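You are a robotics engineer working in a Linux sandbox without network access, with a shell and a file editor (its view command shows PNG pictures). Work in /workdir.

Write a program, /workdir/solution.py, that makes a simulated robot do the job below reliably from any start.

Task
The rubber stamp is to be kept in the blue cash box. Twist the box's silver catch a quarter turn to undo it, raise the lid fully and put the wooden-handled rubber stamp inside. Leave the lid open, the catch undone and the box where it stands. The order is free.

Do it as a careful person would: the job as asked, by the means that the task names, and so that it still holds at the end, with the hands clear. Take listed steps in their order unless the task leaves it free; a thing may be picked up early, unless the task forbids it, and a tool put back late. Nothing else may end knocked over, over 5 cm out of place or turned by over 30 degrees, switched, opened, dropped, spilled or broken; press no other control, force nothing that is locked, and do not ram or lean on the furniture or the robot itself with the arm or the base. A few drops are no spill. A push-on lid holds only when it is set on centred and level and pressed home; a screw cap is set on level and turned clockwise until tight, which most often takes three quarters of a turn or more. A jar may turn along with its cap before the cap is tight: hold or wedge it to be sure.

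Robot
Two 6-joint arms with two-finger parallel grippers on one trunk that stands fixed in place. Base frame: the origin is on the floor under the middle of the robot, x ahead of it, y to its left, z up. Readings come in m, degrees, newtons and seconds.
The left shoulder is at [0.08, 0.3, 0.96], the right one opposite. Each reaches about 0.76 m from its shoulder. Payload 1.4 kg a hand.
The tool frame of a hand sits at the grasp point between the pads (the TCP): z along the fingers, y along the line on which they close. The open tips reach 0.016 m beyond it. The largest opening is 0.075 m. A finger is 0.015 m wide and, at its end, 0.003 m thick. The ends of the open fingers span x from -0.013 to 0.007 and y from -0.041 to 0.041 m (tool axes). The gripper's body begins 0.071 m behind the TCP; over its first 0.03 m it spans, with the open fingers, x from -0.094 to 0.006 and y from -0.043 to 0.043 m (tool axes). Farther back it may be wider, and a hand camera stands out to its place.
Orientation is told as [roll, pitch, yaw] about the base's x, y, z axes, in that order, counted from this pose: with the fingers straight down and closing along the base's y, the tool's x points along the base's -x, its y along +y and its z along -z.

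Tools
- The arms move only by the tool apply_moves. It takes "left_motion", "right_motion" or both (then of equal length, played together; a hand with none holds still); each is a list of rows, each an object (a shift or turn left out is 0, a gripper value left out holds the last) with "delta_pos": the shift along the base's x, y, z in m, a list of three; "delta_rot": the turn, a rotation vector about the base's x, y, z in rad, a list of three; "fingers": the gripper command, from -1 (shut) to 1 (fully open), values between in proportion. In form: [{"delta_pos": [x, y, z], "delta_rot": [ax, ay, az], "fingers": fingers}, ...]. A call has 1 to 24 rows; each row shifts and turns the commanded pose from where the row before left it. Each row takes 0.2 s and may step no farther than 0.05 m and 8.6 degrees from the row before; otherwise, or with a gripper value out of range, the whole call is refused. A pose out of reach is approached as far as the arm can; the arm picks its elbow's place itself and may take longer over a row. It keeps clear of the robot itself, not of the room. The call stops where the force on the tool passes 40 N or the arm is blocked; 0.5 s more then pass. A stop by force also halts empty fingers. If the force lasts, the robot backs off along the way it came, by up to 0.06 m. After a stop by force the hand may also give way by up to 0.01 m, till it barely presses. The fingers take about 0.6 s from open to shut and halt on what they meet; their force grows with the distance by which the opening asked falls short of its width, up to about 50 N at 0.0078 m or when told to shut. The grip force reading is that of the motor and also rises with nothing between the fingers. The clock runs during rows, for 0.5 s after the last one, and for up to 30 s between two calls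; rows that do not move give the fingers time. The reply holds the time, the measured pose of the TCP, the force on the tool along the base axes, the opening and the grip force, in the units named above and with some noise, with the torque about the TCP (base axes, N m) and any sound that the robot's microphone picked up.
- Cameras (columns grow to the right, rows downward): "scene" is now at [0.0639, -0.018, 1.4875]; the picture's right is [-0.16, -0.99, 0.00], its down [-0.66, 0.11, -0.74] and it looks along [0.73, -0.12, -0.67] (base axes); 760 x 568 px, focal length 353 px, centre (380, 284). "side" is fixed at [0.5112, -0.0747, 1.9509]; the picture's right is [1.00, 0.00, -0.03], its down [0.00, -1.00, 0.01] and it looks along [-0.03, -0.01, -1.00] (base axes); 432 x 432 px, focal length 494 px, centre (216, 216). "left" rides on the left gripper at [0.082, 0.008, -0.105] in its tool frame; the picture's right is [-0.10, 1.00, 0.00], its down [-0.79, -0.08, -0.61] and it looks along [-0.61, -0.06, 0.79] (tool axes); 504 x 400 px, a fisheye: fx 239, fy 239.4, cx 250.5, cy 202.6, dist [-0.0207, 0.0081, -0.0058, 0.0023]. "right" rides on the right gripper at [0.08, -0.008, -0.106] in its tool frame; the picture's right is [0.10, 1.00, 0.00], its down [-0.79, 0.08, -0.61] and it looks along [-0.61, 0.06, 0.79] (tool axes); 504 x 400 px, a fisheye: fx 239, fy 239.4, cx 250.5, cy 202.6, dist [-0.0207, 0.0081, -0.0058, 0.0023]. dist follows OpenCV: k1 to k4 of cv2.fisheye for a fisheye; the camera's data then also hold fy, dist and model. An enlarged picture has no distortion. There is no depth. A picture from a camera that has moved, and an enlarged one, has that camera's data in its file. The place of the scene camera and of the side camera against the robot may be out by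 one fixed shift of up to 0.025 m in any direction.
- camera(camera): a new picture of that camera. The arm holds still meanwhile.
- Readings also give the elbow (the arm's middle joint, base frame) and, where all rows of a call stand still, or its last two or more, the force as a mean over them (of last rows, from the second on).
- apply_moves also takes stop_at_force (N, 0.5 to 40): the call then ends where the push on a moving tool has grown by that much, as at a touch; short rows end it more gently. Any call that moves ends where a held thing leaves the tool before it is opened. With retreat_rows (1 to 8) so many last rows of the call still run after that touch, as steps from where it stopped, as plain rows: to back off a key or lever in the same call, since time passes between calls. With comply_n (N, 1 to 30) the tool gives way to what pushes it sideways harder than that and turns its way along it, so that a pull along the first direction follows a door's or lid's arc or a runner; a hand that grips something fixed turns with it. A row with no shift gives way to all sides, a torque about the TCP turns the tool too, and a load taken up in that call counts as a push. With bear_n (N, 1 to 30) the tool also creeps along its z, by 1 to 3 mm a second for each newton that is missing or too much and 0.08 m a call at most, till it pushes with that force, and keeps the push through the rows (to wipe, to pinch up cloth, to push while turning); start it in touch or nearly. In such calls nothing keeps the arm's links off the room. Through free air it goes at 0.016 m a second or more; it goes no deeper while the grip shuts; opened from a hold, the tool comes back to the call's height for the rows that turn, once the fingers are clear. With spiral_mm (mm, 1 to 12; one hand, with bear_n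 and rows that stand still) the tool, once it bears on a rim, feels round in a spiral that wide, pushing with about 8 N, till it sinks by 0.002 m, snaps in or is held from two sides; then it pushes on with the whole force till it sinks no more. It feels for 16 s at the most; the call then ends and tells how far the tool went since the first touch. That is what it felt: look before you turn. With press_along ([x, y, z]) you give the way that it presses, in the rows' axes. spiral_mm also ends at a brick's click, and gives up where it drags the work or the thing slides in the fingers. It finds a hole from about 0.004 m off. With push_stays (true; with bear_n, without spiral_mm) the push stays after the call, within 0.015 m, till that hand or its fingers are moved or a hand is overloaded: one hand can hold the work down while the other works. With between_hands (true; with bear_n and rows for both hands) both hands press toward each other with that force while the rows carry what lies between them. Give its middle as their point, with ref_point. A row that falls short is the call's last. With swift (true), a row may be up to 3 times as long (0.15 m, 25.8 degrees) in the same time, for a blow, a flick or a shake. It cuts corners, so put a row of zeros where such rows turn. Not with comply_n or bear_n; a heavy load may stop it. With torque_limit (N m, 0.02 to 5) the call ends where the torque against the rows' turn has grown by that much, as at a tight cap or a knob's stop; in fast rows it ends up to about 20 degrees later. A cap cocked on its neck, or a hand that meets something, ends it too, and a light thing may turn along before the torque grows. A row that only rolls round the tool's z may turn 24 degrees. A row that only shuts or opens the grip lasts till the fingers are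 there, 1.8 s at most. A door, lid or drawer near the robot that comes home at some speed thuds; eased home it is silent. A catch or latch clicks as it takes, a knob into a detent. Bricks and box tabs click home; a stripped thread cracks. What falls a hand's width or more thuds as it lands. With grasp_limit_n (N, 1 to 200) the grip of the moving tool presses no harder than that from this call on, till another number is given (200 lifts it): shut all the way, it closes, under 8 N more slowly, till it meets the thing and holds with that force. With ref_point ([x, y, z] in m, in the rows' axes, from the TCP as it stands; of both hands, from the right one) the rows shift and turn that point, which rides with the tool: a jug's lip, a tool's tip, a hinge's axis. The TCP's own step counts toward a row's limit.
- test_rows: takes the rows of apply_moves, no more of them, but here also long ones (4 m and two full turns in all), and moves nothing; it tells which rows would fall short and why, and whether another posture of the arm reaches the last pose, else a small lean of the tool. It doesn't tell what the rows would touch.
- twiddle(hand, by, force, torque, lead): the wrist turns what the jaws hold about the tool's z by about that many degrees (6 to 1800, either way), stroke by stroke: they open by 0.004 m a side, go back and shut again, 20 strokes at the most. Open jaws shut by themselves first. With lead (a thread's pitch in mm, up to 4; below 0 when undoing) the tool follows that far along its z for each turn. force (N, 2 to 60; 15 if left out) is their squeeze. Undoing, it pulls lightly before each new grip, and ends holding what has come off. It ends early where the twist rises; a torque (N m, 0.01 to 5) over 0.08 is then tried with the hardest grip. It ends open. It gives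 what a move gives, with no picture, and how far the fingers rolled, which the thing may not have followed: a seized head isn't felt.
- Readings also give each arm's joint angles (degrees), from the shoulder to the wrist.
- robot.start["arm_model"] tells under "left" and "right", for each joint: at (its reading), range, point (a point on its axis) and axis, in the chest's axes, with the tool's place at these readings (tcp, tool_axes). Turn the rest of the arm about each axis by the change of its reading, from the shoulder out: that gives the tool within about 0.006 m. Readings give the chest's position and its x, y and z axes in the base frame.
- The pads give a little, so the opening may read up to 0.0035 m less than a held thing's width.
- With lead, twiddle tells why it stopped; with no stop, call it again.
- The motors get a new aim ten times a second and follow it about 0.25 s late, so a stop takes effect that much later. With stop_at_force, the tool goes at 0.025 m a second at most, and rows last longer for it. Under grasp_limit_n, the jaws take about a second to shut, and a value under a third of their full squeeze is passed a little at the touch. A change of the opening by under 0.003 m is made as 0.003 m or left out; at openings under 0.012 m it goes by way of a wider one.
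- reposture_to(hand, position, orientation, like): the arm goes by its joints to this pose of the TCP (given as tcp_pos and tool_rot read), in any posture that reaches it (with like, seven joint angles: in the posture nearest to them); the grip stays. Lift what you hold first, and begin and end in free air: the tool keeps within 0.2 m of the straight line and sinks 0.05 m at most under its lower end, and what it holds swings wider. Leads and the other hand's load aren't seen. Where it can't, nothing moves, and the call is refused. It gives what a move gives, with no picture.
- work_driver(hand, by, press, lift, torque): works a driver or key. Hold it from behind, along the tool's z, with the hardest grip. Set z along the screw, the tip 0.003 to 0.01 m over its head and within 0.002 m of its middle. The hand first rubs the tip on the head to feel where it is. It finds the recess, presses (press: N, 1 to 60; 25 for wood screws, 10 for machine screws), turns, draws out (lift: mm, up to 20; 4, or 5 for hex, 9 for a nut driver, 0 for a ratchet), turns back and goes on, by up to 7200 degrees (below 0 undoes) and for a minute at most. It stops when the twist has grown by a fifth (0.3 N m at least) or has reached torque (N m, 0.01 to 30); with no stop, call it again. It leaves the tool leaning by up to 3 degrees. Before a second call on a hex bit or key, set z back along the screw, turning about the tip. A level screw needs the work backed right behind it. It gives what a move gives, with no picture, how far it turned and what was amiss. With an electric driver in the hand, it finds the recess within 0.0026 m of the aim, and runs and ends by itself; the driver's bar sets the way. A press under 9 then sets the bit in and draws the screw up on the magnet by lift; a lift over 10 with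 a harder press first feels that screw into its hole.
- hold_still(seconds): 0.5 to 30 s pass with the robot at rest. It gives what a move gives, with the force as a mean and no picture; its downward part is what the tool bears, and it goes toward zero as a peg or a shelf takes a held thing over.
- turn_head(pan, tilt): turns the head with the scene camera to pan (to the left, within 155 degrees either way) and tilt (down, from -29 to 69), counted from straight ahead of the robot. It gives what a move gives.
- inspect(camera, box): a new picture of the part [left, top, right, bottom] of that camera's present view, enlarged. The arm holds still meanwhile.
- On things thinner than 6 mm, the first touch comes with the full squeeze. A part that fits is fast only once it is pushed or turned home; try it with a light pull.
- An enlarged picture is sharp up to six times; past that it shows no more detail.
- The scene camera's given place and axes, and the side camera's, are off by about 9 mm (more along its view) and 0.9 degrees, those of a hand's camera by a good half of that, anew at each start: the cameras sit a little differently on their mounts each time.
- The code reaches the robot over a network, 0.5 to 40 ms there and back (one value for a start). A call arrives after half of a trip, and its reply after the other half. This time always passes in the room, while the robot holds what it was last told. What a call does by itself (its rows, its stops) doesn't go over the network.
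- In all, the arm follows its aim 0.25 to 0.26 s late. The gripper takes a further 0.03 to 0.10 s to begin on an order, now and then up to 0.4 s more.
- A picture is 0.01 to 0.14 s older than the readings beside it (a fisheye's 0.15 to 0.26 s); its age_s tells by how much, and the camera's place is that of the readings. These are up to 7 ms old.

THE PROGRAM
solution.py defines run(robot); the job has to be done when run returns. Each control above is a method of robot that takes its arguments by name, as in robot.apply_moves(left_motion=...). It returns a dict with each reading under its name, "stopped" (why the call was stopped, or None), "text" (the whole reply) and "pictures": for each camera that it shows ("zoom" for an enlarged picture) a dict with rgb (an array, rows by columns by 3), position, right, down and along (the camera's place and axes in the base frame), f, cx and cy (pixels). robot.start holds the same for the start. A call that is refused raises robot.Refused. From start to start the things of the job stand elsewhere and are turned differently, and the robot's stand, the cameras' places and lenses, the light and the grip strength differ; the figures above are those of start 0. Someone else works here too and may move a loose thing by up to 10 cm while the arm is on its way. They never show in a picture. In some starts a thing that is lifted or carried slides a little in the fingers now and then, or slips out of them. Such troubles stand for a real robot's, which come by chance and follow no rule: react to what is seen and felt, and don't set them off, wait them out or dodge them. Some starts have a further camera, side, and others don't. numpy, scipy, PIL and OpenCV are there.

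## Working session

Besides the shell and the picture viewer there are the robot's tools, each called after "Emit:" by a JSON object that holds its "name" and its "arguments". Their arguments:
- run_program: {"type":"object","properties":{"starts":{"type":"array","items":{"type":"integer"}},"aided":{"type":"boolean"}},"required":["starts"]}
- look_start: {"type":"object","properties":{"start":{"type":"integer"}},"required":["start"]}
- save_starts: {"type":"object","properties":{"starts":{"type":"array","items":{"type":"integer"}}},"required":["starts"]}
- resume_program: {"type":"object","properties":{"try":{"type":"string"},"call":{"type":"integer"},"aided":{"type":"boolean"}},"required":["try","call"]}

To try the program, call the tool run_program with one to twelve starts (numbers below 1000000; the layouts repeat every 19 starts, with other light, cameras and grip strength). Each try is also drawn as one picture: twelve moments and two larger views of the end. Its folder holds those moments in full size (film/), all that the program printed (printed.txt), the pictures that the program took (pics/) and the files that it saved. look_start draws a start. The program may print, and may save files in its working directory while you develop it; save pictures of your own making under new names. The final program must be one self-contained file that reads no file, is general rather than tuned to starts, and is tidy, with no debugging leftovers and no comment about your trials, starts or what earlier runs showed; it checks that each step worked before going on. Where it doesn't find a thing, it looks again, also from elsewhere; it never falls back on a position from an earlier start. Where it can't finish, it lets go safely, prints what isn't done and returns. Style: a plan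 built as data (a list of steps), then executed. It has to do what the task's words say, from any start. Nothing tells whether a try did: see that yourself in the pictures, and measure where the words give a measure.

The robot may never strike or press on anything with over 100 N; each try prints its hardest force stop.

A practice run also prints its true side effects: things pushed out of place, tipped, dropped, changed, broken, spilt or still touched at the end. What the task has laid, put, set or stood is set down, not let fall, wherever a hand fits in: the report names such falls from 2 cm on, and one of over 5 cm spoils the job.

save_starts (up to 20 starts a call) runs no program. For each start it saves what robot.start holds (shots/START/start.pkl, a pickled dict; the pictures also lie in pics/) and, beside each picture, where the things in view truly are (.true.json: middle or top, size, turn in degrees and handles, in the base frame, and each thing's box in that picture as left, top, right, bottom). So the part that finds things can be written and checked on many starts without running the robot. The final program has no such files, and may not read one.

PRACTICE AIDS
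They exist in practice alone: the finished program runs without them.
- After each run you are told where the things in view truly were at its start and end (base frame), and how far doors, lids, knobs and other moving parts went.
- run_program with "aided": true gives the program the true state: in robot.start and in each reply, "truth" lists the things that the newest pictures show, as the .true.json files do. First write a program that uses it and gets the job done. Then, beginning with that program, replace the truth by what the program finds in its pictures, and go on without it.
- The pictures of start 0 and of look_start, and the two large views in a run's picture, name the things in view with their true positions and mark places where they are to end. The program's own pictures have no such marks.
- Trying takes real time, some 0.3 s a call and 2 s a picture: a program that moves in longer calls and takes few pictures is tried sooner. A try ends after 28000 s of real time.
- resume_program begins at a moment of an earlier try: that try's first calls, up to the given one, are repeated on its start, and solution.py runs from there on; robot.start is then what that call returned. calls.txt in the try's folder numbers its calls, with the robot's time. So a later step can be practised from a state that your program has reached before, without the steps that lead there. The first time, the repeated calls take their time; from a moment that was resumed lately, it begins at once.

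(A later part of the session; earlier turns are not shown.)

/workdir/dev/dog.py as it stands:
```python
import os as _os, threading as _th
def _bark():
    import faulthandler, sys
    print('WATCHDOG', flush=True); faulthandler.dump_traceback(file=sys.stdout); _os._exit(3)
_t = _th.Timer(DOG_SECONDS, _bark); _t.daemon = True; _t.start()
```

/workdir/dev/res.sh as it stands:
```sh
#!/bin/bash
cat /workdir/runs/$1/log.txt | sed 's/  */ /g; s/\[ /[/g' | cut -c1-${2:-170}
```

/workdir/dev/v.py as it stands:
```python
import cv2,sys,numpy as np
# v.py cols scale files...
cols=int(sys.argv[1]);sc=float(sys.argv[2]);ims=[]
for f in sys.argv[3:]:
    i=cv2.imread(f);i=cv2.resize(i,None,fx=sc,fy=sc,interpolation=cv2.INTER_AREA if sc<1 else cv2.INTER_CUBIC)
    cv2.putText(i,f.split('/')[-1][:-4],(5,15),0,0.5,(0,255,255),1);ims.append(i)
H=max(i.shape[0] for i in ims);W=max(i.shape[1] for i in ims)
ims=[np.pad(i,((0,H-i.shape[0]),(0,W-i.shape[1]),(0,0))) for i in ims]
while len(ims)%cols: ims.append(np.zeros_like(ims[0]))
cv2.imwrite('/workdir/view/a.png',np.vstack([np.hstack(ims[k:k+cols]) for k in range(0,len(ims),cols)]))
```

Emit:
{"name": "run_program", "arguments": {"starts": [20,22,21,26], "aided": true}}

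```text
start 20: the program ran to its end; ended at 40 s after 68 calls; force stops 0; side effects: none; picture: runs/017_start20/film.png
truly, at the start (base frame, m): cash box catch middle [0.736, 0.214, 0.937], turned to 0.0 degrees (shut 0.0, open 90.0); cash box lid middle [0.69, 0.134, 0.976], turned to -0.0 degrees (shut 0.0, open 105.0); rubber stamp middle [0.699, -0.207, 0.939], turned 31.0 degrees; cash box middle [0.691, 0.129, 0.927], turned -117.0 degrees; stock card middle [0.57, 0.44, 0.9], turned -90.0 degrees; top side drawer unit drawer middle [0.712, 0.25, 0.773], slid to 0.0 (shut 0.0, open 0.475); microfibre cloth middle [0.701, -0.479, 0.903], its own corners [[0.531, -0.645, 0.903], [0.855, -0.647, 0.904], [0.863, -0.324, 0.903], [0.54, -0.322, 0.905]], 100% lying open; ink pad middle [0.76, 0.35, 0.908], turned 0.0 degrees; coin middle [0.78, -0.14, 0.901], turned 60.0 degrees; second side drawer unit drawer middle [0.712, 0.25, 0.619], slid to 0.0 (shut 0.0, open 0.475); side cupboard door middle [0.515, -0.352, 0.485], turned to 0.0 degrees (shut 0.0, open 108.0); coin middle [0.78, -0.1, 0.901], turned 30.0 degrees
truly, at the end (base frame, m): cash box catch middle [0.736, 0.214, 0.937], turned to 0.0 degrees (shut 0.0, open 90.0); cash box lid middle [0.69, 0.134, 0.976], turned to -0.0 degrees (shut 0.0, open 105.0); rubber stamp middle [0.699, -0.207, 0.939], turned 31.0 degrees; cash box middle [0.691, 0.129, 0.927], turned -117.0 degrees; stock card middle [0.57, 0.44, 0.9], turned -90.0 degrees; microfibre cloth middle [0.701, -0.479, 0.903], its own corners [[0.531, -0.645, 0.903], [0.855, -0.647, 0.904], [0.863, -0.324, 0.903], [0.54, -0.322, 0.905]], 100% lying open
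truly, parts that move: cash box catch turns from 0 (shut) to 90 (open) degrees: 0 at the start, 0 to 0 on the way, 0 at the end; cash box lid turns from 0 (shut) to 105 (open) degrees: -0 at the start, -0 to -0 on the way, -0 at the end; top side drawer unit drawer slides from 0 (shut) to 475 (open) mm: 0 at the start, 0 to 0 on the way, 0 at the end; second side drawer unit drawer slides from 0 (shut) to 475 (open) mm: 0 at the start, 0 to 0 on the way, 0 at the end; side cupboard door turns from 0 (shut) to 108 (open) degrees: 0 at the start, 0 to 0 on the way, 0 at the end

start 22: the program ran to its end; ended at 698 s after 315 calls; force stops 0; side effects: none; picture: runs/017_start22/film.png
truly, at the start (base frame, m): cash box catch middle [0.563, -0.026, 0.937], turned to 0.0 degrees (shut 0.0, open 90.0); cash box lid middle [0.623, -0.096, 0.976], turned to -0.0 degrees (shut 0.0, open 105.0); rubber stamp middle [0.829, -0.23, 0.939], turned 143.0 degrees; cash box middle [0.628, -0.097, 0.927], turned -46.0 degrees; stock card middle [0.57, 0.24, 0.9], turned -90.0 degrees; coin middle [0.78, -0.3, 0.901], turned 30.0 degrees; coin middle [0.78, -0.34, 0.901], turned 60.0 degrees; coin middle [0.78, -0.26, 0.901], turned 0.0 degrees; ink pad middle [0.76, 0.15, 0.908], turned 0.0 degrees; top side drawer unit drawer middle [0.712, 0.05, 0.773], slid to 0.0 (shut 0.0, open 0.475)
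truly, at the end (base frame, m): cash box catch middle [0.568, -0.03, 0.927], turned to 90.0 degrees (shut 0.0, open 90.0); cash box lid middle [0.723, -0.195, 1.038], turned to 105.0 degrees (shut 0.0, open 105.0); rubber stamp middle [0.636, -0.1, 0.943], turned 101.0 degrees; cash box middle [0.632, -0.102, 0.927], turned -44.0 degrees; stock card middle [0.57, 0.24, 0.9], turned -90.0 degrees
truly, parts that move: cash box catch turns from 0 (shut) to 90 (open) degrees: 0 at the start, 0 to 90 on the way, 90 at the end; cash box lid turns from 0 (shut) to 105 (open) degrees: -0 at the start, -0 to 105 on the way, 105 at the end; top side drawer unit drawer slides from 0 (shut) to 475 (open) mm: 0 at the start, 0 to 0 on the way, 0 at the end; stapler arm turns from 0 (shut) to 9 (open) degrees: -0 at the start, -0 to -0 on the way, -0 at the end; second side drawer unit drawer slides from 0 (shut) to 475 (open) mm: 0 at the start, 0 to 0 on the way, 0 at the end

start 21: the program ran to its end; ended at 2627 s after 930 calls; force stops 0; side effects: none; picture: runs/017_start21/film.png
truly, at the start (base frame, m): cash box catch middle [0.687, 0.049, 0.937], turned to 0.0 degrees (shut 0.0, open 90.0); cash box lid middle [0.595, 0.063, 0.976], turned to -0.0 degrees (shut 0.0, open 105.0); rubber stamp middle [0.803, -0.102, 0.939], turned -62.0 degrees; cash box middle [0.591, 0.061, 0.927], turned 174.0 degrees; stock card middle [0.57, 0.34, 0.9], turned -90.0 degrees; top side drawer unit drawer middle [0.712, 0.15, 0.773], slid to 0.0 (shut 0.0, open 0.475); ink pad middle [0.76, 0.25, 0.908], turned 0.0 degrees; coin middle [0.78, -0.24, 0.901], turned 60.0 degrees; coin middle [0.78, -0.2, 0.901], turned 30.0 degrees; coin middle [0.78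, -0.16, 0.901], turned 0.0 degrees; microfibre cloth middle [0.701, -0.579, 0.903], its own corners [[0.531, -0.745, 0.903], [0.855, -0.747, 0.904], [0.863, -0.424, 0.903], [0.54, -0.422, 0.905]], 100% lying open; second side drawer unit drawer middle [0.712, 0.15, 0.619], slid to 0.0 (shut 0.0, open 0.475); side cupboard door middle [0.515, -0.452, 0.485], turned to 0.0 degrees (shut 0.0, open 108.0)
truly, at the end (base frame, m): cash box catch middle [0.653, 0.067, 0.937], turned to 0.5 degrees (shut 0.0, open 90.0); cash box lid middle [0.563, 0.046, 0.976], turned to -0.0 degrees (shut 0.0, open 105.0); rubber stamp middle [0.73, -0.303, 0.939], turned -92.0 degrees; cash box middle [0.56, 0.042, 0.927], turned -164.0 degrees; stock card middle [0.57, 0.34, 0.9], turned -90.0 degrees
truly, parts that move: cash box catch turns from 0 (shut) to 90 (open) degrees: 0 at the start, 0 to 0.5 on the way, 0.5 at the end; cash box lid turns from 0 (shut) to 105 (open) degrees: -0 at the start, -0 to -0 on the way, -0 at the end; top side drawer unit drawer slides from 0 (shut) to 475 (open) mm: 0 at the start, 0 to 0 on the way, 0 at the end; second side drawer unit drawer slides from 0 (shut) to 475 (open) mm: 0 at the start, 0 to 0 on the way, 0 at the end; side cupboard door turns from 0 (shut) to 108 (open) degrees: 0 at the start, 0 to 0 on the way, 0 at the end; stapler arm turns from 0 (shut) to 9 (open) degrees: -0 at the start, -0 to -0 on the way, -0 at the end; spray bottle trigger turns from 0 (shut) to 20 (open) degrees: -0 at the start, -0 to -0 on the way, -0 at the end
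Exception in thread Thread-1:
Traceback (most recent call last):
  File "solution.py", line 5, in _bark
    print('WATCHDOG', flush=True); faulthandler.dump_traceback(file=sys.stdout); _os._exit(3)
    ~~~~~^^^^^^^^^^^^^^^^^^^^^^^^
  File "solution.py", line 1682, in print
    def print(*a,**k): builtins.print(' '*DEPTH[0]+'#%d'%LAST.get('n',0),*a,file=_f,flush=True,**k)
                       ~~~~~~~~~~~~~~^^^^^^^^^^^^^^^^^^^^^^^^^^^^^^^^^^^^^^^^^^^^^^^^^^^^^^^^^^^^^^
TypeError: print() got multiple values for keyword argument 'flush'

start 26: the program ran to its end; ended at 216 s after 98 calls; force stops 0; side effects: none; picture: runs/017_start26/film.png
truly, at the start (base frame, m): cash box catch middle [0.521, -0.063, 0.937], turned to 0.0 degrees (shut 0.0, open 90.0); cash box lid middle [0.609, -0.034, 0.976], turned to -0.0 degrees (shut 0.0, open 105.0); rubber stamp middle [0.676, -0.27, 0.939], turned 120.0 degrees; cash box middle [0.612, -0.03, 0.927], turned 21.0 degrees; stock card middle [0.57, 0.34, 0.9], turned -90.0 degrees; top side drawer unit drawer middle [0.712, 0.15, 0.773], slid to 0.0 (shut 0.0, open 0.475); ink pad middle [0.76, 0.25, 0.908], turned 0.0 degrees; coin middle [0.78, -0.24, 0.901], turned 60.0 degrees; coin middle [0.78, -0.2, 0.901], turned 30.0 degrees; coin middle [0.78, -0.16, 0.901], turned 0.0 degrees; microfibre cloth middle [0.701, -0.579, 0.903], its own corners [[0.531, -0.745, 0.903], [0.855, -0.747, 0.904], [0.863, -0.424, 0.903], [0.54, -0.422, 0.905]], 100% lying open; side cupboard door middle [0.515, -0.452, 0.485], turned to 0.0 degrees (shut 0.0, open 108.0); second side drawer unit drawer middle [0.712, 0.15, 0.619], slid to 0.0 (shut 0.0, open 0.475)
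truly, at the end (base frame, m): cash box catch middle [0.523, -0.056, 0.927], turned to 89.9 degrees (shut 0.0, open 90.0); cash box lid middle [0.738, 0.016, 1.038], turned to 105.0 degrees (shut 0.0, open 105.0); rubber stamp middle [0.676, -0.27, 0.939], turned 120.0 degrees; cash box middle [0.616, -0.028, 0.927], turned 21.0 degrees; coin middle [0.78, -0.16, 0.901], turned 0.0 degrees; coin middle [0.78, -0.2, 0.901], turned 30.0 degrees; stock card middle [0.57, 0.34, 0.9], turned -90.0 degrees; coin middle [0.78, -0.24, 0.901], turned 60.0 degrees; box lid middle [0.95, -0.27, 0.997], turned -90.0 degrees; ink pad middle [0.76, 0.25, 0.908], turned 0.0 degrees; gift box middle [0.95, -0.27, 0.948], turned -90.0 degrees; top side drawer unit drawer middle [0.712, 0.15, 0.773], slid to 0.0 (shut 0.0, open 0.475); stapler arm middle [0.981, 0.23, 0.941], turned to -0.0 degrees (shut 0.0, open 9.0); stapler middle [0.98, 0.23, 0.916], turned 5.0 degrees
truly, parts that move: cash box catch turns from 0 (shut) to 90 (open) degrees: 0 at the start, 0 to 90 on the way, 89.9 at the end; cash box lid turns from 0 (shut) to 105 (open) degrees: -0 at the start, -0 to 105 on the way, 105 at the end; top side drawer unit drawer slides from 0 (shut) to 475 (open) mm: 0 at the start, 0 to 0 on the way, 0 at the end; side cupboard door turns from 0 (shut) to 108 (open) degrees: 0 at the start, 0 to 0 on the way, 0 at the end; second side drawer unit drawer slides from 0 (shut) to 475 (open) mm: 0 at the start, 0 to 0 on the way, 0 at the end; stapler arm turns from 0 (shut) to 9 (open) degrees: -0 at the start, -0 to -0 on the way, -0 at the end
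```

```bash
cd /workdir; ./dev/res.sh 017_start20 130
```

```text
#14 spot_box False [709.9 142.5] 63.6 lid 0 
#18 spot_box False [710.9 145.5] 63.6 lid 0 
#22 spot_box False [711.8 140.9] 63.5 lid 0 
#26 spot_box False [711.0 143.7] 63.6 lid 0 
#26 Trouble: the blue cash box is not to be seen
#28 spot_box False [710.8 143.8] 63.6 lid 0 
#32 spot_box False [712.2 147.3] 63.6 lid 0 
#36 spot_box False [712.9 142.1] 63.5 lid 0 
#40 spot_box False [712.6 144.8] 63.6 lid 0 
#40 Trouble: the blue cash box is not to be seen
#42 spot_box False [712.2 145.0] 63.6 lid 0 
#46 spot_box False [713.4 148.3] 63.6 lid 0 
#50 spot_box False [713.9 143.2] 63.6 lid 0 
#54 spot_box False [713.4 146.1] 63.6 lid 0 
#54 Trouble: the blue cash box is not to be seen
#56 spot_box False [713.4 146.2] 63.6 lid 0 
#60 spot_box False [714.7 149.4] 63.6 lid 0 
#64 spot_box False [715.8 144.4] 63.6 lid 0 
#68 spot_box False [715.6 147.1] 63.6 lid 0 
#68 Trouble: the blue cash box is not to be seen
#68 Not done: undo the catch; raise the lid; put the stamp inside
#68 END T[c0 l-0 box [0.691, 0.129] -117 st [0.699, -0.207, 0.939] t0]
```

```bash
cd /workdir; sed -i "s/    print('WATCHDOG', flush=True); /    sys.stdout.write('WATCHDOG\\\\n'); sys.stdout.flush(); /" dev/dog.py; cat dev/dog.py; for s in 20 22 21 26; do ls -l --time-style=+%T runs/017_start$s/pics | awk '{print $6}' | sort | sed -n '2p;$p' | tr '\n' ' '; ls -l --time-style=+%T runs/017_start$s/log.txt | awk '{print $6}'; done; ./dev/res.sh 017_start26 130; nproc
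```

```text
import os as _os, threading as _th
def _bark():
    import faulthandler, sys
    sys.stdout.write('WATCHDOG\n'); sys.stdout.flush(); faulthandler.dump_traceback(file=sys.stdout); _os._exit(3)
_t = _th.Timer(DOG_SECONDS, _bark); _t.daemon = True; _t.start()
00:00:00 00:00:00 20:40:07
00:00:00 00:00:00 20:54:09
00:00:00 00:00:00 21:37:08
00:00:00 00:00:00 20:43:41
#14 spot_box True [618.8 -44.1] 20.6 lid 0 
 #16 see_box l True 0.95 tip [-119.4 422.5 221.0] moved [-0.4 -4.4 15.0]
 #18 see_box r True 0.95 tip [-326.5 -181.5 214.1] moved [-9.7 1.8 5.1]
#18 measure_box [619.2 -34.3] 20.9 10s
#20 find_stamp [677.7 -273.6 963.0] up 1.0 
 #20 nearest_place -0 
#20 clear_the_way T[c0 l-0 box [0.612, -0.03] 21 st [0.676, -0.27, 0.939] t0] 
 #25 see_box r True 0.95 tip [-127.5 36.6 123.0] moved [0.1 -3.4 -9.4]
 #25 see_catch -5.0 T[c0 l-0 box [0.612, -0.03] 21 st [0.676, -0.27, 0.939] t0] 18s
 #27 see_box r True 0.97 tip [-133.3 10.0 93.0] moved [-0.1 4.9 1.1]
 #31 see_box r True 0.99 tip [-101.8 1.5 53.2] moved [0.3 -0.8 -0.5]
 #36 press [-110.0 0.0 42.0] off [-0.6 -0.3 -0.6] c0 l-0 [0.612, -0.03]
 #37 press [-110.0 0.0 42.0] off [-0.5 -0.7 -2.7] c0 l-0 [0.612, -0.03]
 #38 press [-110.0 0.0 42.0] off [-2.2 12.0 -2.5] c4 l-0 [0.612, -0.03]
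 #39 press [-110.0 6.3 41.5] off [-2.4 9.3 -3.2] c13 l-0 [0.612, -0.03]
 #40 press [-110.0 10.8 37.7] off [-1.7 7.0 -1.0] c24 l-0 [0.612, -0.03]
 #41 STOPPED stopped in row 1 (right hand): the arm was blocked (hand on something outside); the commanded pose is now the measure
#42 undo_catch ! stopped in row 1 (right hand): the arm was blocked (hand on something outside); the commanded pose is now the mea
#42 Trouble: stopped in row 1 (right hand): the arm was blocked (hand on something outside); the commanded pose is now the measure
#47 spot_box True [620.1 -33.4] 21.4 lid 0 
 #53 see_box r True 0.93 tip [-140.7 18.3 118.7] moved [-0.3 -4.0 -1.2]
 #53 see_catch 92.5 T[c90 l-0 box [0.612, -0.03] 21 st [0.676, -0.27, 0.939] t0] 19s
#53 undo_catch T[c90 l-0 box [0.612, -0.03] 21 st [0.676, -0.27, 0.939] t0] 26s
 #57 see_box r True 0.96 tip [-193.6 -88.3 146.4] moved [3.0 2.3 -0.4]
 #59 see_box r True 1.00 tip [-123.7 -65.4 65.5] moved [-0.1 -0.3 1.8]
 #63 see_box r True 1.00 tip [-106.6 -69.0 56.8] moved [0.6 -1.6 -1.1]
 #71 press [-75.0 -68.0 134.8] off [-7.8 -1.9 -19.2] c90 l17 [0.613, -0.03]
 #72 press [-18.6 -68.0 201.5] off [-3.6 -1.7 -2.5] c90 l50 [0.616, -0.029]
 #73 press [50.1 -68.0 231.8] off [1.2 -3.3 2.3] c90 l76 [0.616, -0.028]
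 #75 press [125.2 -68.0 231.5] off [0.1 -1.8 4.1] c90 l100 [0.616, -0.028]
 #75 follow_lid T[c90 l100 box [0.616, -0.028] 21 st [0.676, -0.27, 0.939] t0] 21s
#78 raise_lid ! there is no free way for the right arm
#78 Trouble: there is no free way for the right arm
#78 Trouble: there is no free way for the right arm
#79 put_stamp_inside ! there is no free way for the right arm
#79 Trouble: there is no free way for the right arm
#79 Trouble: there is no free way for the right arm
#80 put_stamp_inside ! there is no free way for the right arm
#80 Trouble: there is no free way for the right arm
#80 Trouble: there is no free way for the right arm
#81 put_stamp_inside ! there is no free way for the right arm
#81 Trouble: there is no free way for the right arm
#81 Trouble: there is no free way for the right arm
#82 put_stamp_inside ! there is no free way for the right arm
#82 Trouble: there is no free way for the right arm
#82 Trouble: there is no free way for the right arm
#83 put_stamp_inside ! there is no free way for the right arm
#83 Trouble: there is no free way for the right arm
#83 Trouble: there is no free way for the right arm
#84 put_stamp_inside ! there is no free way for the right arm
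#84 Trouble: there is no free way for the right arm
#84 Trouble: there is no free way for the right arm
#85 put_stamp_inside ! there is no free way for the right arm
#85 Trouble: there is no free way for the right arm
#85 Trouble: there is no free way for the right arm
#86 put_stamp_inside ! there is no free way for the right arm
#86 Trouble: there is no free way for the right arm
#86 Trouble: there is no free way for the right arm
#87 put_stamp_inside ! there is no free way for the right arm
#87 Trouble: there is no free way for the right arm
#87 Trouble: there is no free way for the right arm
#88 put_stamp_inside ! there is no free way for the right arm
#88 Trouble: there is no free way for the right arm
#88 Trouble: there is no free way for the right arm
#88 Trouble: there is no free way for the right arm
#89 put_stamp_inside ! there is no free way for the right arm
#89 Trouble: there is no free way for the right arm
#89 Trouble: there is no free way for the right arm
#90 put_stamp_inside ! there is no free way for the right arm
#90 Trouble: there is no free way for the right arm
#90 Trouble: there is no free way for the right arm
#91 put_stamp_inside ! there is no free way for the right arm
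#91 Trouble: there is no free way for the right arm
#91 Trouble: there is no free way for the right arm
#92 put_stamp_inside ! there is no free way for the right arm
#92 Trouble: there is no free way for the right arm
#92 Trouble: there is no free way for the right arm
#93 put_stamp_inside ! there is no free way for the right arm
#93 Trouble: there is no free way for the right arm
#93 Trouble: there is no free way for the right arm
#94 put_stamp_inside ! there is no free way for the right arm
#94 Trouble: there is no free way for the right arm
#94 Trouble: there is no free way for the right arm
#95 put_stamp_inside ! there is no free way for the right arm
#95 Trouble: there is no free way for the right arm
#95 Trouble: there is no free way for the right arm
#96 put_stamp_inside ! there is no free way for the right arm
#96 Trouble: there is no free way for the right arm
#96 Trouble: there is no free way for the right arm
#97 put_stamp_inside ! there is no free way for the right arm
#97 Trouble: there is no free way for the right arm
#97 Trouble: there is no free way for the right arm
#98 put_stamp_inside ! there is no free way for the right arm
#98 Trouble: there is no free way for the right arm
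#98 Trouble: there is no free way for the right arm
#98 Trouble: there is no free way for the right arm
#98 Not done: put the stamp inside
#98 END T[c90 l105 box [0.616, -0.028] 21 st [0.676, -0.27, 0.939] t0]
2
```

```bash
cd /workdir; ./dev/res.sh 017_start22 130 | sed 's/T\[c90 l105 box \[0.632, -0.102\] -44/T[/' | cut -c1-120
```

```text
#14 spot_box True [635.0 -91.8] -46.8 lid 0 
 #16 see_box l True 1.00 tip [-479.0 69.3 261.8] moved [-10.9 9.2 17.5]
 #19 see_box r True 0.93 tip [-17.8 -395.1 215.9] moved [-1.7 4.1 -6.0]
#20 measure_box [633.0 -100.2] -46.7 15s
#22 find_stamp [827.0 -233.7 963.0] up 1.0 
 #22 nearest_place 0 
 #22 nearest_place 0 
 #28 see_stamp 0.74 [829.7 -226.3 962.9] err [-0.2 0.1 -0.4 1.7 -1.1 6.5] 
 #32 see_stamp 0.79 [828.4 -226.5 963.0] err [-0.2 0.2 -0.3 1.7 -1.1 6.5] 
 #37 check_grip 0.78 knob [1.2 0.0 13.2] up 0.98 op 32.9 
 #37 pick_stamp right score 3.0 lean [8.7 -56.6] op 32.9 T[c0 l-0 box [0.628, -0.097] -46 st [0.798, -0.248, 0.943] t8] 
 #42 check_grip 0.73 knob [-0.9 -0.1 15.4] up 0.96 op 32.9 
 #50 see_stamp 0.75 [701.9 -364.5 963.0] err [-0.2 0.2 -0.4 1.7 -1.1 6.5] 
 #50 relay_stamp T[c0 l-0 box [0.628, -0.097] -46 st [0.702, -0.362, 0.939] t0] 90s
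#50 clear_the_way T[c0 l-0 box [0.628, -0.097] -46 st [0.702, -0.362, 0.939] t0] 100s
 #58 see_box l True 1.00 tip [-141.6 -98.4 89.8] moved [-6.8 -12.5 -10.4]
 #58 see_catch -2.5 T[c0 l-0 box [0.628, -0.097] -46 st [0.702, -0.362, 0.939] t0] 20s
 #60 see_box l True 0.98 tip [-131.2 -9.8 91.1] moved [1.7 -4.1 -0.1]
 #63 see_box l True 0.99 tip [-103.9 -1.4 54.0] moved [-1.2 1.1 0.4]
 #67 press [-110.0 0.0 42.0] off [-0.3 0.2 -0.9] c0 l-0 [0.628, -0.097]
 #68 press [-110.0 0.0 42.0] off [0.1 -0.2 -2.6] c-0 l-0 [0.628, -0.097]
 #69 press [-110.0 0.0 42.0] off [-0.4 4.4 -2.0] c0 l-0 [0.628, -0.097]
 #70 STOPPED stopped in row 2 (left hand): the arm was blocked (hand on something outside); the commanded pose is now th
#71 undo_catch ! stopped in row 2 (left hand): the arm was blocked (hand on something outside); the commanded pose is no
#71 Trouble: stopped in row 2 (left hand): the arm was blocked (hand on something outside); the commanded pose is now th
#76 spot_box True [637.2 -105.5] -47.2 lid 0 
 #81 see_box l True 0.88 tip [-115.8 116.0 128.3] moved [-1.1 4.7 -3.9]
 #81 see_catch -2.5 T[c2 l-0 box [0.628, -0.097] -46 st [0.702, -0.362, 0.939] t0] 15s
 #83 see_box l True 0.98 tip [-130.5 5.8 84.5] moved [1.0 0.9 3.3]
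 #88 see_box l True 0.94 tip [-101.9 3.1 55.1] moved [0.1 -0.4 1.0]
 #92 press [-110.0 0.0 42.0] off [0.6 0.5 -0.1] c2 l-0 [0.628, -0.097]
 #93 STOPPED stopped in row 4 (left hand): the arm was blocked (hand on something outside); the commanded pose is now th
#94 undo_catch ! stopped in row 4 (left hand): the arm was blocked (hand on something outside); the commanded pose is no
#94 Trouble: stopped in row 4 (left hand): the arm was blocked (hand on something outside); the commanded pose is now th
#99 spot_box True [637.1 -105.6] -47.1 lid 0 
 #104 see_box l True 0.99 tip [-144.1 -32.7 151.3] moved [0.0 -2.5 -1.6]
 #104 see_catch 7.5 T[c7 l-0 box [0.628, -0.097] -46 st [0.702, -0.362, 0.939] t0] 17s
 #106 see_box l True 0.99 tip [-131.9 -1.4 96.5] moved [0.8 -2.3 1.3]
 #111 see_box l True 0.99 tip [-102.8 -0.8 52.8] moved [-0.4 0.3 -1.3]
 #116 press [-110.0 1.6 42.2] off [-0.1 0.3 -1.4] c7 l-0 [0.628, -0.097]
 #117 press [-110.0 1.6 42.2] off [-0.3 0.5 -2.7] c7 l-0 [0.628, -0.097]
 #118 press [-110.0 1.6 42.2] off [-0.9 4.9 -2.9] c7 l-0 [0.628, -0.097]
 #119 press [-110.0 7.2 41.1] off [-0.7 1.5 -2.8] c11 l-0 [0.628, -0.097]
 #120 press [-110.0 11.1 37.2] off [-0.8 -2.1 1.0] c13 l-0 [0.628, -0.097]
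 #121 STOPPED stopped in row 2 (left hand): the arm was blocked (hand on something outside); the commanded pose is now t
#122 undo_catch ! stopped in row 2 (left hand): the arm was blocked (hand on something outside); the commanded pose is n
#122 Trouble: stopped in row 2 (left hand): the arm was blocked (hand on something outside); the commanded pose is now t
#127 spot_box True [637.5 -105.9] -47.3 lid 0 
 #132 see_box l True 0.88 tip [-109.3 111.2 120.5] moved [-1.1 4.3 -0.3]
 #132 see_catch 12.5 T[c14 l-0 box [0.628, -0.097] -46 st [0.702, -0.362, 0.939] t0] 14s
 #134 see_box l True 0.98 tip [-130.5 7.9 81.4] moved [0.9 -0.1 0.2]
 #138 see_box l True 0.96 tip [-102.3 6.5 55.3] moved [-0.2 0.1 1.2]
 #142 press [-110.0 2.7 42.2] off [0.1 -0.1 -0.1] c14 l-0 [0.628, -0.097]
 #143 press [-110.0 2.7 42.2] off [-0.5 0.5 -1.9] c14 l-0 [0.628, -0.097]
 #144 STOPPED stopped in row 2 (left hand): the arm was blocked (hand on something outside); the commanded pose is now t
#145 undo_catch ! stopped in row 2 (left hand): the arm was blocked (hand on something outside); the commanded pose is n
#145 Trouble: stopped in row 2 (left hand): the arm was blocked (hand on something outside); the commanded pose is now t
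#150 spot_box True [637.2 -105.6] -47.2 lid 0 
 #155 see_box l True 0.88 tip [-114.3 108.7 116.8] moved [0.2 -0.1 -1.7]
 #155 see_catch 62.5 T[c62 l-0 box [0.628, -0.097] -46 st [0.702, -0.362, 0.939] t0] 15s
 #157 see_box l True 0.98 tip [-130.8 16.1 79.9] moved [0.6 0.2 0.9]
 #161 see_box l True 1.00 tip [-102.8 14.4 50.2] moved [-0.2 -0.1 0.2]
 #165 creep off [0.8 0.2 3.0] q3 112
 #166 press [-110.0 10.8 37.7] off [-1.2 1.0 -7.0] c90 l-0 [0.628, -0.097]
 #167 press [-110.0 10.8 37.7] off [-1.7 0.8 -8.1] c90 l-0 [0.628, -0.097]
 #168 STOPPED stopped in row 2 (left hand): the arm was blocked (hand on something outside); the commanded pose is now t
#169 undo_catch ! stopped in row 2 (left hand): the arm was blocked (hand on something outside); the commanded pose is n
#169 Trouble: stopped in row 2 (left hand): the arm was blocked (hand on something outside); the commanded pose is now t
#174 spot_box True [637.2 -105.6] -47.2 lid 0 
 #179 see_box l True 0.93 tip [-132.4 -96.7 122.6] moved [-0.6 -3.3 -1.5]
 #179 see_catch 92.5 T[c90 l-0 box [0.628, -0.097] -46 st [0.702, -0.362, 0.939] t0] 21s
#179 undo_catch T[c90 l-0 box [0.628, -0.097] -46 st [0.702, -0.362, 0.939] t0] 27s
 #186 see_box r True 0.97 tip [-22.6 -208.2 199.4] moved [11.3 1.5 -5.0]
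 #189 see_box r True 0.99 tip [-129.4 -77.7 61.7] moved [-0.2 1.3 3.0]
 #193 see_box r True 1.00 tip [-108.1 -78.7 60.0] moved [1.3 -0.8 -0.9]
 #196 follow_lid ! the tab is not between the fingers
#198 raise_lid ! the tab is not between the fingers
#198 Trouble: the tab is not between the fingers
#203 spot_box True [634.7 -107.4] -47.6 lid 0 
 #207 see_box r True 0.98 tip [1.9 -182.2 229.3] moved [0.2 0.3 -1.1]
 #210 see_box r True 0.99 tip [-129.4 -80.3 59.3] moved [-0.6 -0.5 0.7]
 #212 see_box r True 0.99 tip [-109.7 -77.4 61.3] moved [0.2 0.3 0.8]
 #217 follow_lid ! the tab is not between the fingers
#219 raise_lid ! the tab is not between the fingers
#219 Trouble: the tab is not between the fingers
#224 spot_box True [634.2 -107.4] -47.7 lid 0 
 #228 see_box r True 0.97 tip [-22.6 -209.6 157.8] moved [1.1 -1.6 -1.6]
 #231 see_box r True 0.98 tip [-128.6 -67.6 65.0] moved [-0.5 2.5 2.4]
 #235 see_box r True 0.98 tip [-110.6 -69.7 62.0] moved [0.3 0.1 -1.0]
 #240 press [-75.0 -74.9 134.8] off [7.6 -1.4 3.4] c90 l25 [0.629, -0.1]
 #241 press [-18.6 -74.9 201.5] off [10.0 -2.6 -1.7] c90 l51 [0.63, -0.102]
 #242 press [50.1 -74.9 231.8] off [9.4 -1.3 -2.1] c90 l75 [0.63, -0.102]
 #243 press [125.2 -74.9 231.5] off [7.6 1.8 -1.8] c90 l100 [0.63, -0.102]
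 #243 follow_lid T[c90 l100 box [0.63, -0.102] -44 st [0.702, -0.362, 0.939] t0] 32s
 #248 spot_box True [635.3 -113.3] -45.8 lid 105 
#248 raise_lid T[c90 l105 box [0.63, -0.102] -44 st [0.702, -0.362, 0.939] t0] 90s
 #252 see_box r True 0.92 tip [-38.9 -235.0 221.9] moved [-6.2 -1.0 4.0]
 #256 see_stamp 0.66 [699.5 -376.0 963.0] err [-0.9 0.5 -0.8 2.2 -1.1 6.2] 
 #259 see_stamp 0.71 [696.5 -372.0 963.1] err [-1.0 0.6 -0.8 2.2 -1.1 6.2] 
 #261 creep off [0.6 -0.7 -6.0] q3 45
 #264 creep off [0.7 0.4 -3.6] q3 41
 #267 check_grip 0.70 knob [-6.1 -0.5 6.5] up 1.00 op 30.0 
 #267 pick_stamp right score 13.5 lean [39.6 5.1] op 30.0 T[c90 l105 box [0.63, -0.102] -44 st [0.671, -0.365, 0.981] t1
 #270 see_box r False 0.69 tip [-1.7 6.1 126.4] moved [0.0 0.0 0.0]
 #272 creep off [-0.7 0.8 -6.2] q3 33
 #273 check_grip 0.86 knob [-9.1 0.5 10.6] up 0.99 op 30.0 
 #276 creep off [-0.6 -0.3 -3.9] q3 57
 #281 see_stamp 0.95 [641.8 -108.9 966.0] err [-1.0 0.6 -0.7 2.2 -1.1 6.2] 
#281 put_stamp_inside T[c90 l105 box [0.63, -0.102] -44 st [0.635, -0.1, 0.943] t0] 83s
#284 spot_box True [636.4 -114.0] -45.4 lid 105 
 #289 see_box l True 0.96 tip [-128.6 -35.7 248.3] moved [0.1 0.1 1.3]
 #292 see_box l True 0.98 tip [-64.7 165.0 47.9] moved [-0.2 1.6 3.7]
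 #296 see_box r True 0.94 tip [9.5 -208.1 115.3] moved [3.6 -3.8 -0.7]
 #298 see_box r True 0.95 tip [-61.2 -160.4 37.3] moved [0.2 0.2 -0.4]
 #314 spot_box True [638.0 -113.6] -46.3 lid 105 
#314 swivel T[ st [0.636, -0.1, 0.943] t0] 90s
#315 spot_box True [638.0 -113.6] -46.3 lid 105 
#315 Done: the catch is undone, the lid is up and the stamp is in the box.
#315 END T[ st [0.636, -0.1, 0.943] t0]
```

```bash
cd /workdir; ./dev/res.sh 017_start21 135 | grep -v "see_box . True\|Trouble" | head -48; grep -h "blocked" runs/017_start22/log.txt | head -1
```

```text
#14 spot_box True [599.1 72.9] 174.3 lid 0 
#20 measure_box [595.7 61.5] 174.3 15s
#22 find_stamp [802.2 -99.9 963.0] up 1.0 
 #22 nearest_place 50 13s
 #22 nearest_place -0 
 #28 see_stamp 0.71 [801.8 -101.7 963.0] err [0.7 0.2 -0.4 0.9 -2.5 -3.4] 
 #31 see_stamp 0.80 [803.2 -101.7 963.0] err [0.7 0.2 -0.3 0.9 -2.5 -3.4] 
 #37 check_grip 0.68 knob [-3.2 -0.4 11.2] up 0.99 op 33.9 
 #37 pick_stamp right score 4.1 lean [10.4 -51.8] op 33.9 T[c0 l-0 box [0.591, 0.061] 174 st [0.768, -0.12, 0.949] t10] 45s
 #42 check_grip 0.68 knob [-5.2 2.2 16.1] up 0.98 op 33.8 
 #50 see_stamp 0.67 [736.0 -304.6 963.0] err [0.8 0.3 -0.3 0.9 -2.5 -3.4] 
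 #50 relay_stamp T[c0 l-0 box [0.591, 0.061] 174 st [0.73, -0.303, 0.939] t0] 96s
#50 clear_the_way T[c0 l-0 box [0.591, 0.061] 174 st [0.73, -0.303, 0.939] t0] 120s
 #50 nearest_place 50 14s
 #79 spot_box True [590.9 34.0] -155.4 lid 0 
 #79 swivel T[c0 l-0 box [0.585, 0.035] -155 st [0.73, -0.303, 0.939] t0] 117s
 #92 see_box r False 0.47 tip [66.0 160.4 39.0] moved [0.0 0.0 0.0]
 #108 spot_box True [589.0 33.9] -154.7 lid 0 
 #108 swivel T[c0 l-0 box [0.584, 0.035] -155 st [0.73, -0.303, 0.939] t0] 116s
 #138 spot_box True [587.8 34.3] -154.4 lid 0 
 #138 swivel T[c0 l-0 box [0.584, 0.035] -154 st [0.73, -0.303, 0.939] t0] 110s
#138 undo_catch ! the catch is out of reach
#139 spot_box True [587.8 34.3] -154.4 lid 0 
 #139 nearest_place 50 11s
 #152 see_box r False 0.52 tip [65.6 160.8 41.2] moved [0.0 0.0 0.0]
 #168 spot_box True [586.8 34.5] -153.7 lid 0 
 #168 swivel T[c0 l-0 box [0.583, 0.034] -154 st [0.73, -0.303, 0.939] t0] 119s
 #181 see_box r False 0.57 tip [65.1 161.3 39.5] moved [0.0 0.0 0.0]
 #196 spot_box True [586.7 34.2] -153.5 lid 0 
 #196 swivel T[c0 l-0 box [0.583, 0.034] -154 st [0.73, -0.303, 0.939] t0] 102s
 #209 see_box r False 0.54 tip [66.7 161.7 36.5] moved [0.0 0.0 0.0]
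 #226 spot_box True [586.7 33.5] -153.3 lid 0 
 #226 swivel T[c0 l-0 box [0.582, 0.034] -153 st [0.73, -0.303, 0.939] t0] 98s
#226 undo_catch ! the catch is out of reach
#227 spot_box True [586.7 33.5] -153.3 lid 0 
 #227 nearest_place 50 12s
 #239 see_box r False 0.52 tip [64.7 161.4 38.2] moved [0.0 0.0 0.0]
 #254 spot_box True [586.6 33.8] -153.2 lid 0 
 #254 swivel T[c0 l-0 box [0.582, 0.034] -153 st [0.73, -0.303, 0.939] t0] 103s
 #284 spot_box True [586.4 33.3] -153.1 lid 0 
 #284 swivel T[c0 l-0 box [0.582, 0.034] -153 st [0.73, -0.303, 0.939] t0] 94s
 #297 see_box r False 0.52 tip [64.4 160.7 39.4] moved [0.0 0.0 0.0]
 #313 spot_box True [586.5 33.4] -153.1 lid 0 
 #313 swivel T[c0 l-0 box [0.582, 0.034] -153 st [0.73, -0.303, 0.939] t0] 100s
#313 undo_catch ! the catch is out of reach
#314 spot_box True [586.5 33.4] -153.1 lid 0 
 #314 nearest_place 50 13s
 #327 see_box r False 0.54 tip [63.3 162.0 41.2] moved [0.0 0.0 0.0]
 #70 STOPPED stopped in row 2 (left hand): the arm was blocked (hand on something outside); the commanded pose is now the measured one
```

```bash
cd /workdir/runs; ls 017_start20/pics | grep png | head -12 | tr '\n' ' '; python3 /workdir/dev/v.py 2 0.9 017_start20/pics/015_zoom.png 017_start20/pics/016_zoom.png 017_start26/film/$(ls 017_start26/film | tail -1) 017_start21/film/$(ls 017_start21/film | sed -n 2p); ls 017_start26/film
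```

```text
000_left.png 000_right.png 000_scene.png 000_side.png 005_zoom.png 008_zoom.png 014_scene.png 015_zoom.png 016_zoom.png 018_scene.png 019_zoom.png 020_zoom.png 00_0s.png
01_17s.png
02_37s.png
03_54s.png
04_71s.png
05_82s.png
06_102s.png
07_117s.png
08_141s.png
09_167s.png
10_191s.png
11_216s.png
```

View /workdir/view/a.png

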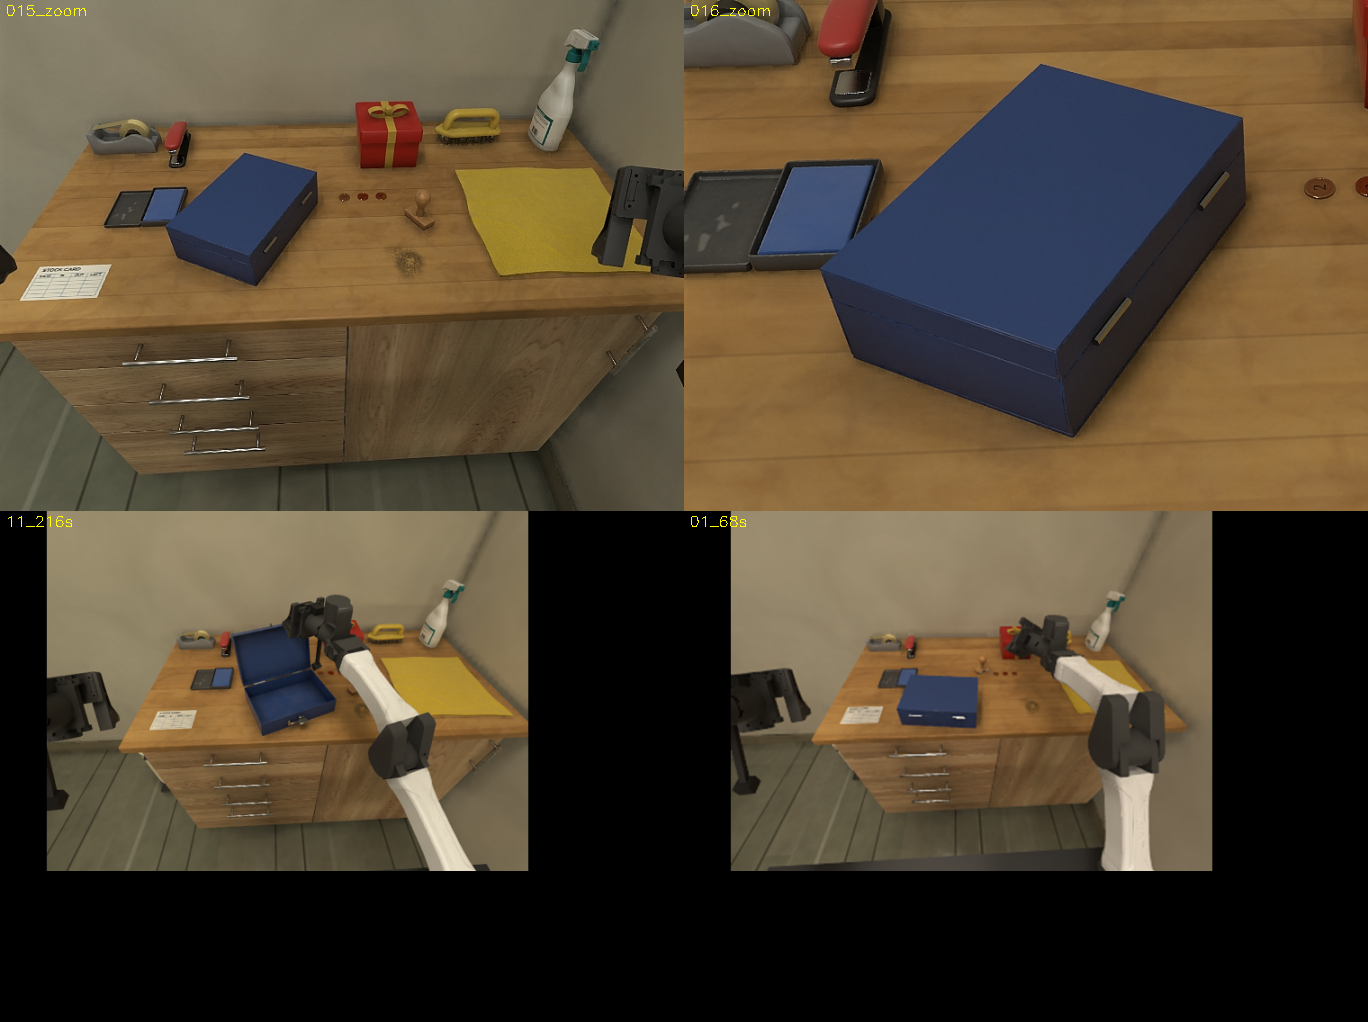

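```bash
cd /workdir/runs; for r in 00[5-9]* 01[0-3]*; do echo "== $r $(wc -l < $r/log.txt 2>/dev/null)"; done; sed -n 520,548p 014_start5/solution.py | cut -c1-200; sed 's/  */ /g' 013_*/log.txt | cut -c1-150 | sed -n 7,18p
```

```text
== 005_start0 
== 006_start6 
== 007_start6 
== 008_start13 
== 008_start2 
== 008_start6 
== 009_start13 
== 009_start2 
== 009_start6 
== 010_start6 
== 011_start6 
== 012_start6 
== 013_start1 25
== 013_start5 60
    v=a.view(); M0=a.eye@inv(a.tool)@B; sp=np.r_[[0.012]*3,[0.07]*3]
    place=lambda x:twist(x,a.eye[:3,3])@M0
    x,cov,fr=fit_edges(v,place,sp,EDG); M=place(x)
    Tt=B@inv(M)@a.eye
    if learn and fr>0.75:
        J=np.stack([difference(fk(a.hand,a.q+0.01*e),a.tool)/0.01 for e in np.eye(6)],1)
        N=np.diag(np.r_[[0.002]*3,[0.009]*3]**2); P=a.error_cov+np.eye(6)*0.3**2
        K=P@J.T@inv(J@P@J.T+N); a.error=a.error+K@difference(Tt,a.tool); a.error_cov=P-K@J@P
    print('look %.2f'%fr,'sd',np.sqrt(np.diag(cov))[:3]*1e3,'res',difference(Tt,a.tool)[:3]*1e3,'err',a.error,'tip in box',apply(inv(B)@Tt,TIP_Z*Z)*1e3)
    return pose(p=a.tool[:3,3]-Tt[:3,3])@B
def run(robot):
    B0=boxpose(robot.start); _,h,side,op,R,_,_=best_catch(B0); c=pad_point(side,op); print(h,side,op,R[:,2])
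    a=Arm(robot,h); a.send([pose(p=[0,0,0.11])@a.aim]); a.move(READY); a.anchor()
    print('cal',a.calibrate()); a.grip(op); B=B0
    def log(tag):
        print(tag,apply(inv(B)@a.tool,c)*1e3,'rot',np.degrees(difference(inv(B)@a.tool,pose(R))[3:]),'lag',ik(h,a.aim)-a.read_q,a.reply[h+'_force'],state(a.reply),sounds(a.reply) or '')
    def at(p): return B@pose(R,np.array(p)-R@c)
    def go(p,**k): a.creep(at(p),**k); log(np.array(p)*1e3)
    p=wing_top(0)
    a.move(ik(h,at(p+[-0.03,0,0.12])),ik(h,at(p+[-0.025,0,0.06]))); B=look(a,B0)
    a.move(ik(h,at(p+[-0.012,0,0.02])),pace=2); log('m')
    go(p+[0,0,0.008],tries=3); B=look(a,B0)
    go(p+[0,0,0.005],tries=3); go(p+[0,0,0.001],tries=2); a.view(TIP_ZOOM)
    for F in (3,6,10): a.press([at(p)],[-F*Z],c); log(F)
    for t in range(0,91,30):
        a.press([at(wing_top(t))],[B[:3,:3]@(-9*Z+4*rot(-X,t)@Y)],c); log(t)
        if t==50:a.view(TIP_ZOOM)
    a.view(TIP_ZOOM)
    a.press([at(wing_top(90))],[0*Z],c); log('off')
[-110.0 0.0 47.0] [-109.2 -1.3 43.0] rot [-0.4 -0.3 -0.0] lag [-0.3 -0.9 -0.5 0.7 0.3 -0.0] [-5.5, -0.6, -2.4] [0.0, -0.0, [0.691, 0.129]] 
[-110.0 0.0 43.0] [-110.5 0.1 46.4] rot [ 0.3 0.0 0.0] lag [-0.1 -0.3 -0.1 -0.1 0.0 0.2] [5.5, 0.0, -1.0] [0.0, -0.0, [0.691, 0.129]] 
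3 [-109.3 -1.2 41.4] rot [-0.7 -0.3 -0.1] lag [-0.1 1.2 1.0 0.3 0.5 0.4] [-11.3, -1.0, 0.8] [-0.0, -0.0, [0.691, 0.129]] 
6 [-111.9 -1.3 40.9] rot [-0.4 0.0 0.3] lag [-0.3 2.5 1.4 2.3 0.7 0.8] [4.4, -0.2, 4.3] [-0.0, -0.0, [0.691, 0.129]] 
10 [-112.6 1.0 38.6] rot [ 0.3 0.5 0.2] lag [-0.2 3.7 2.3 5.6 1.3 1.4] [1.1, 1.1, 7.9] [0.0, -0.0, [0.691, 0.129]] 
0 [-111.8 3.6 38.6] rot [ 0.7 0.8 0.5] lag [-0.6 3.0 2.0 4.7 1.3 1.3] [-11.7, -0.9, 5.5] [0.0, -0.0, [0.691, 0.129]] 
10 [-112.6 5.9 38.2] rot [ 1.0 1.0 0.4] lag [-0.6 3.3 1.9 5.7 1.5 1.4] [-7.7, 0.3, 6.4] [1.9, -0.0, [0.691, 0.129]] 
20 [-112.5 6.3 37.7] rot [ 0.4 0.5 0.4] lag [-0.7 3.7 2.0 5.3 1.6 1.6] [-12.0, 0.3, 7.4] [5.3, -0.0, [0.691, 0.129]] 
30 [-112.4 8.0 37.8] rot [ 0.6 0.6 0.2] lag [-0.7 4.0 2.3 5.7 2.0 1.6] [-7.5, 0.4, 8.0] [11.1, -0.0, [0.691, 0.129]] 
40 [-112.6 10.3 37.0] rot [ 0.8 0.7 0.1] lag [-0.7 4.0 2.7 6.3 2.1 1.8] [-9.7, 0.9, 8.3] [20.3, -0.0, [0.691, 0.129]] 
50 [-112.8 13.1 36.1] rot [ 1.6 0.9 0.0] lag [-0.6 4.3 2.3 8.1 2.2 2.1] [-10.3, -0.4, 8.4] [32.8, -0.0, [0.691, 0.129]] 
60 [-115.1 21.5 33.9] rot [ 2.6 2.0 1.6] lag [ 0.0 0.0 0.0 0.0 0.0 0.0] [4.3, -0.1, -0.1] [90.0, -0.0, [0.691, 0.129]] bash: 005_start0/log.txt: No such file or directory
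bash: 006_start6/log.txt: No such file or directory
bash: 007_start6/log.txt: No such file or directory
bash: 008_start13/log.txt: No such file or directory
bash: 008_start2/log.txt: No such file or directory
bash: 008_start6/log.txt: No such file or directory
bash: 009_start13/log.txt: No such file or directory
bash: 009_start2/log.txt: No such file or directory
bash: 009_start6/log.txt: No such file or directory
bash: 010_start6/log.txt: No such file or directory
bash: 011_start6/log.txt: No such file or directory
bash: 012_start6/log.txt: No such file or directory
```

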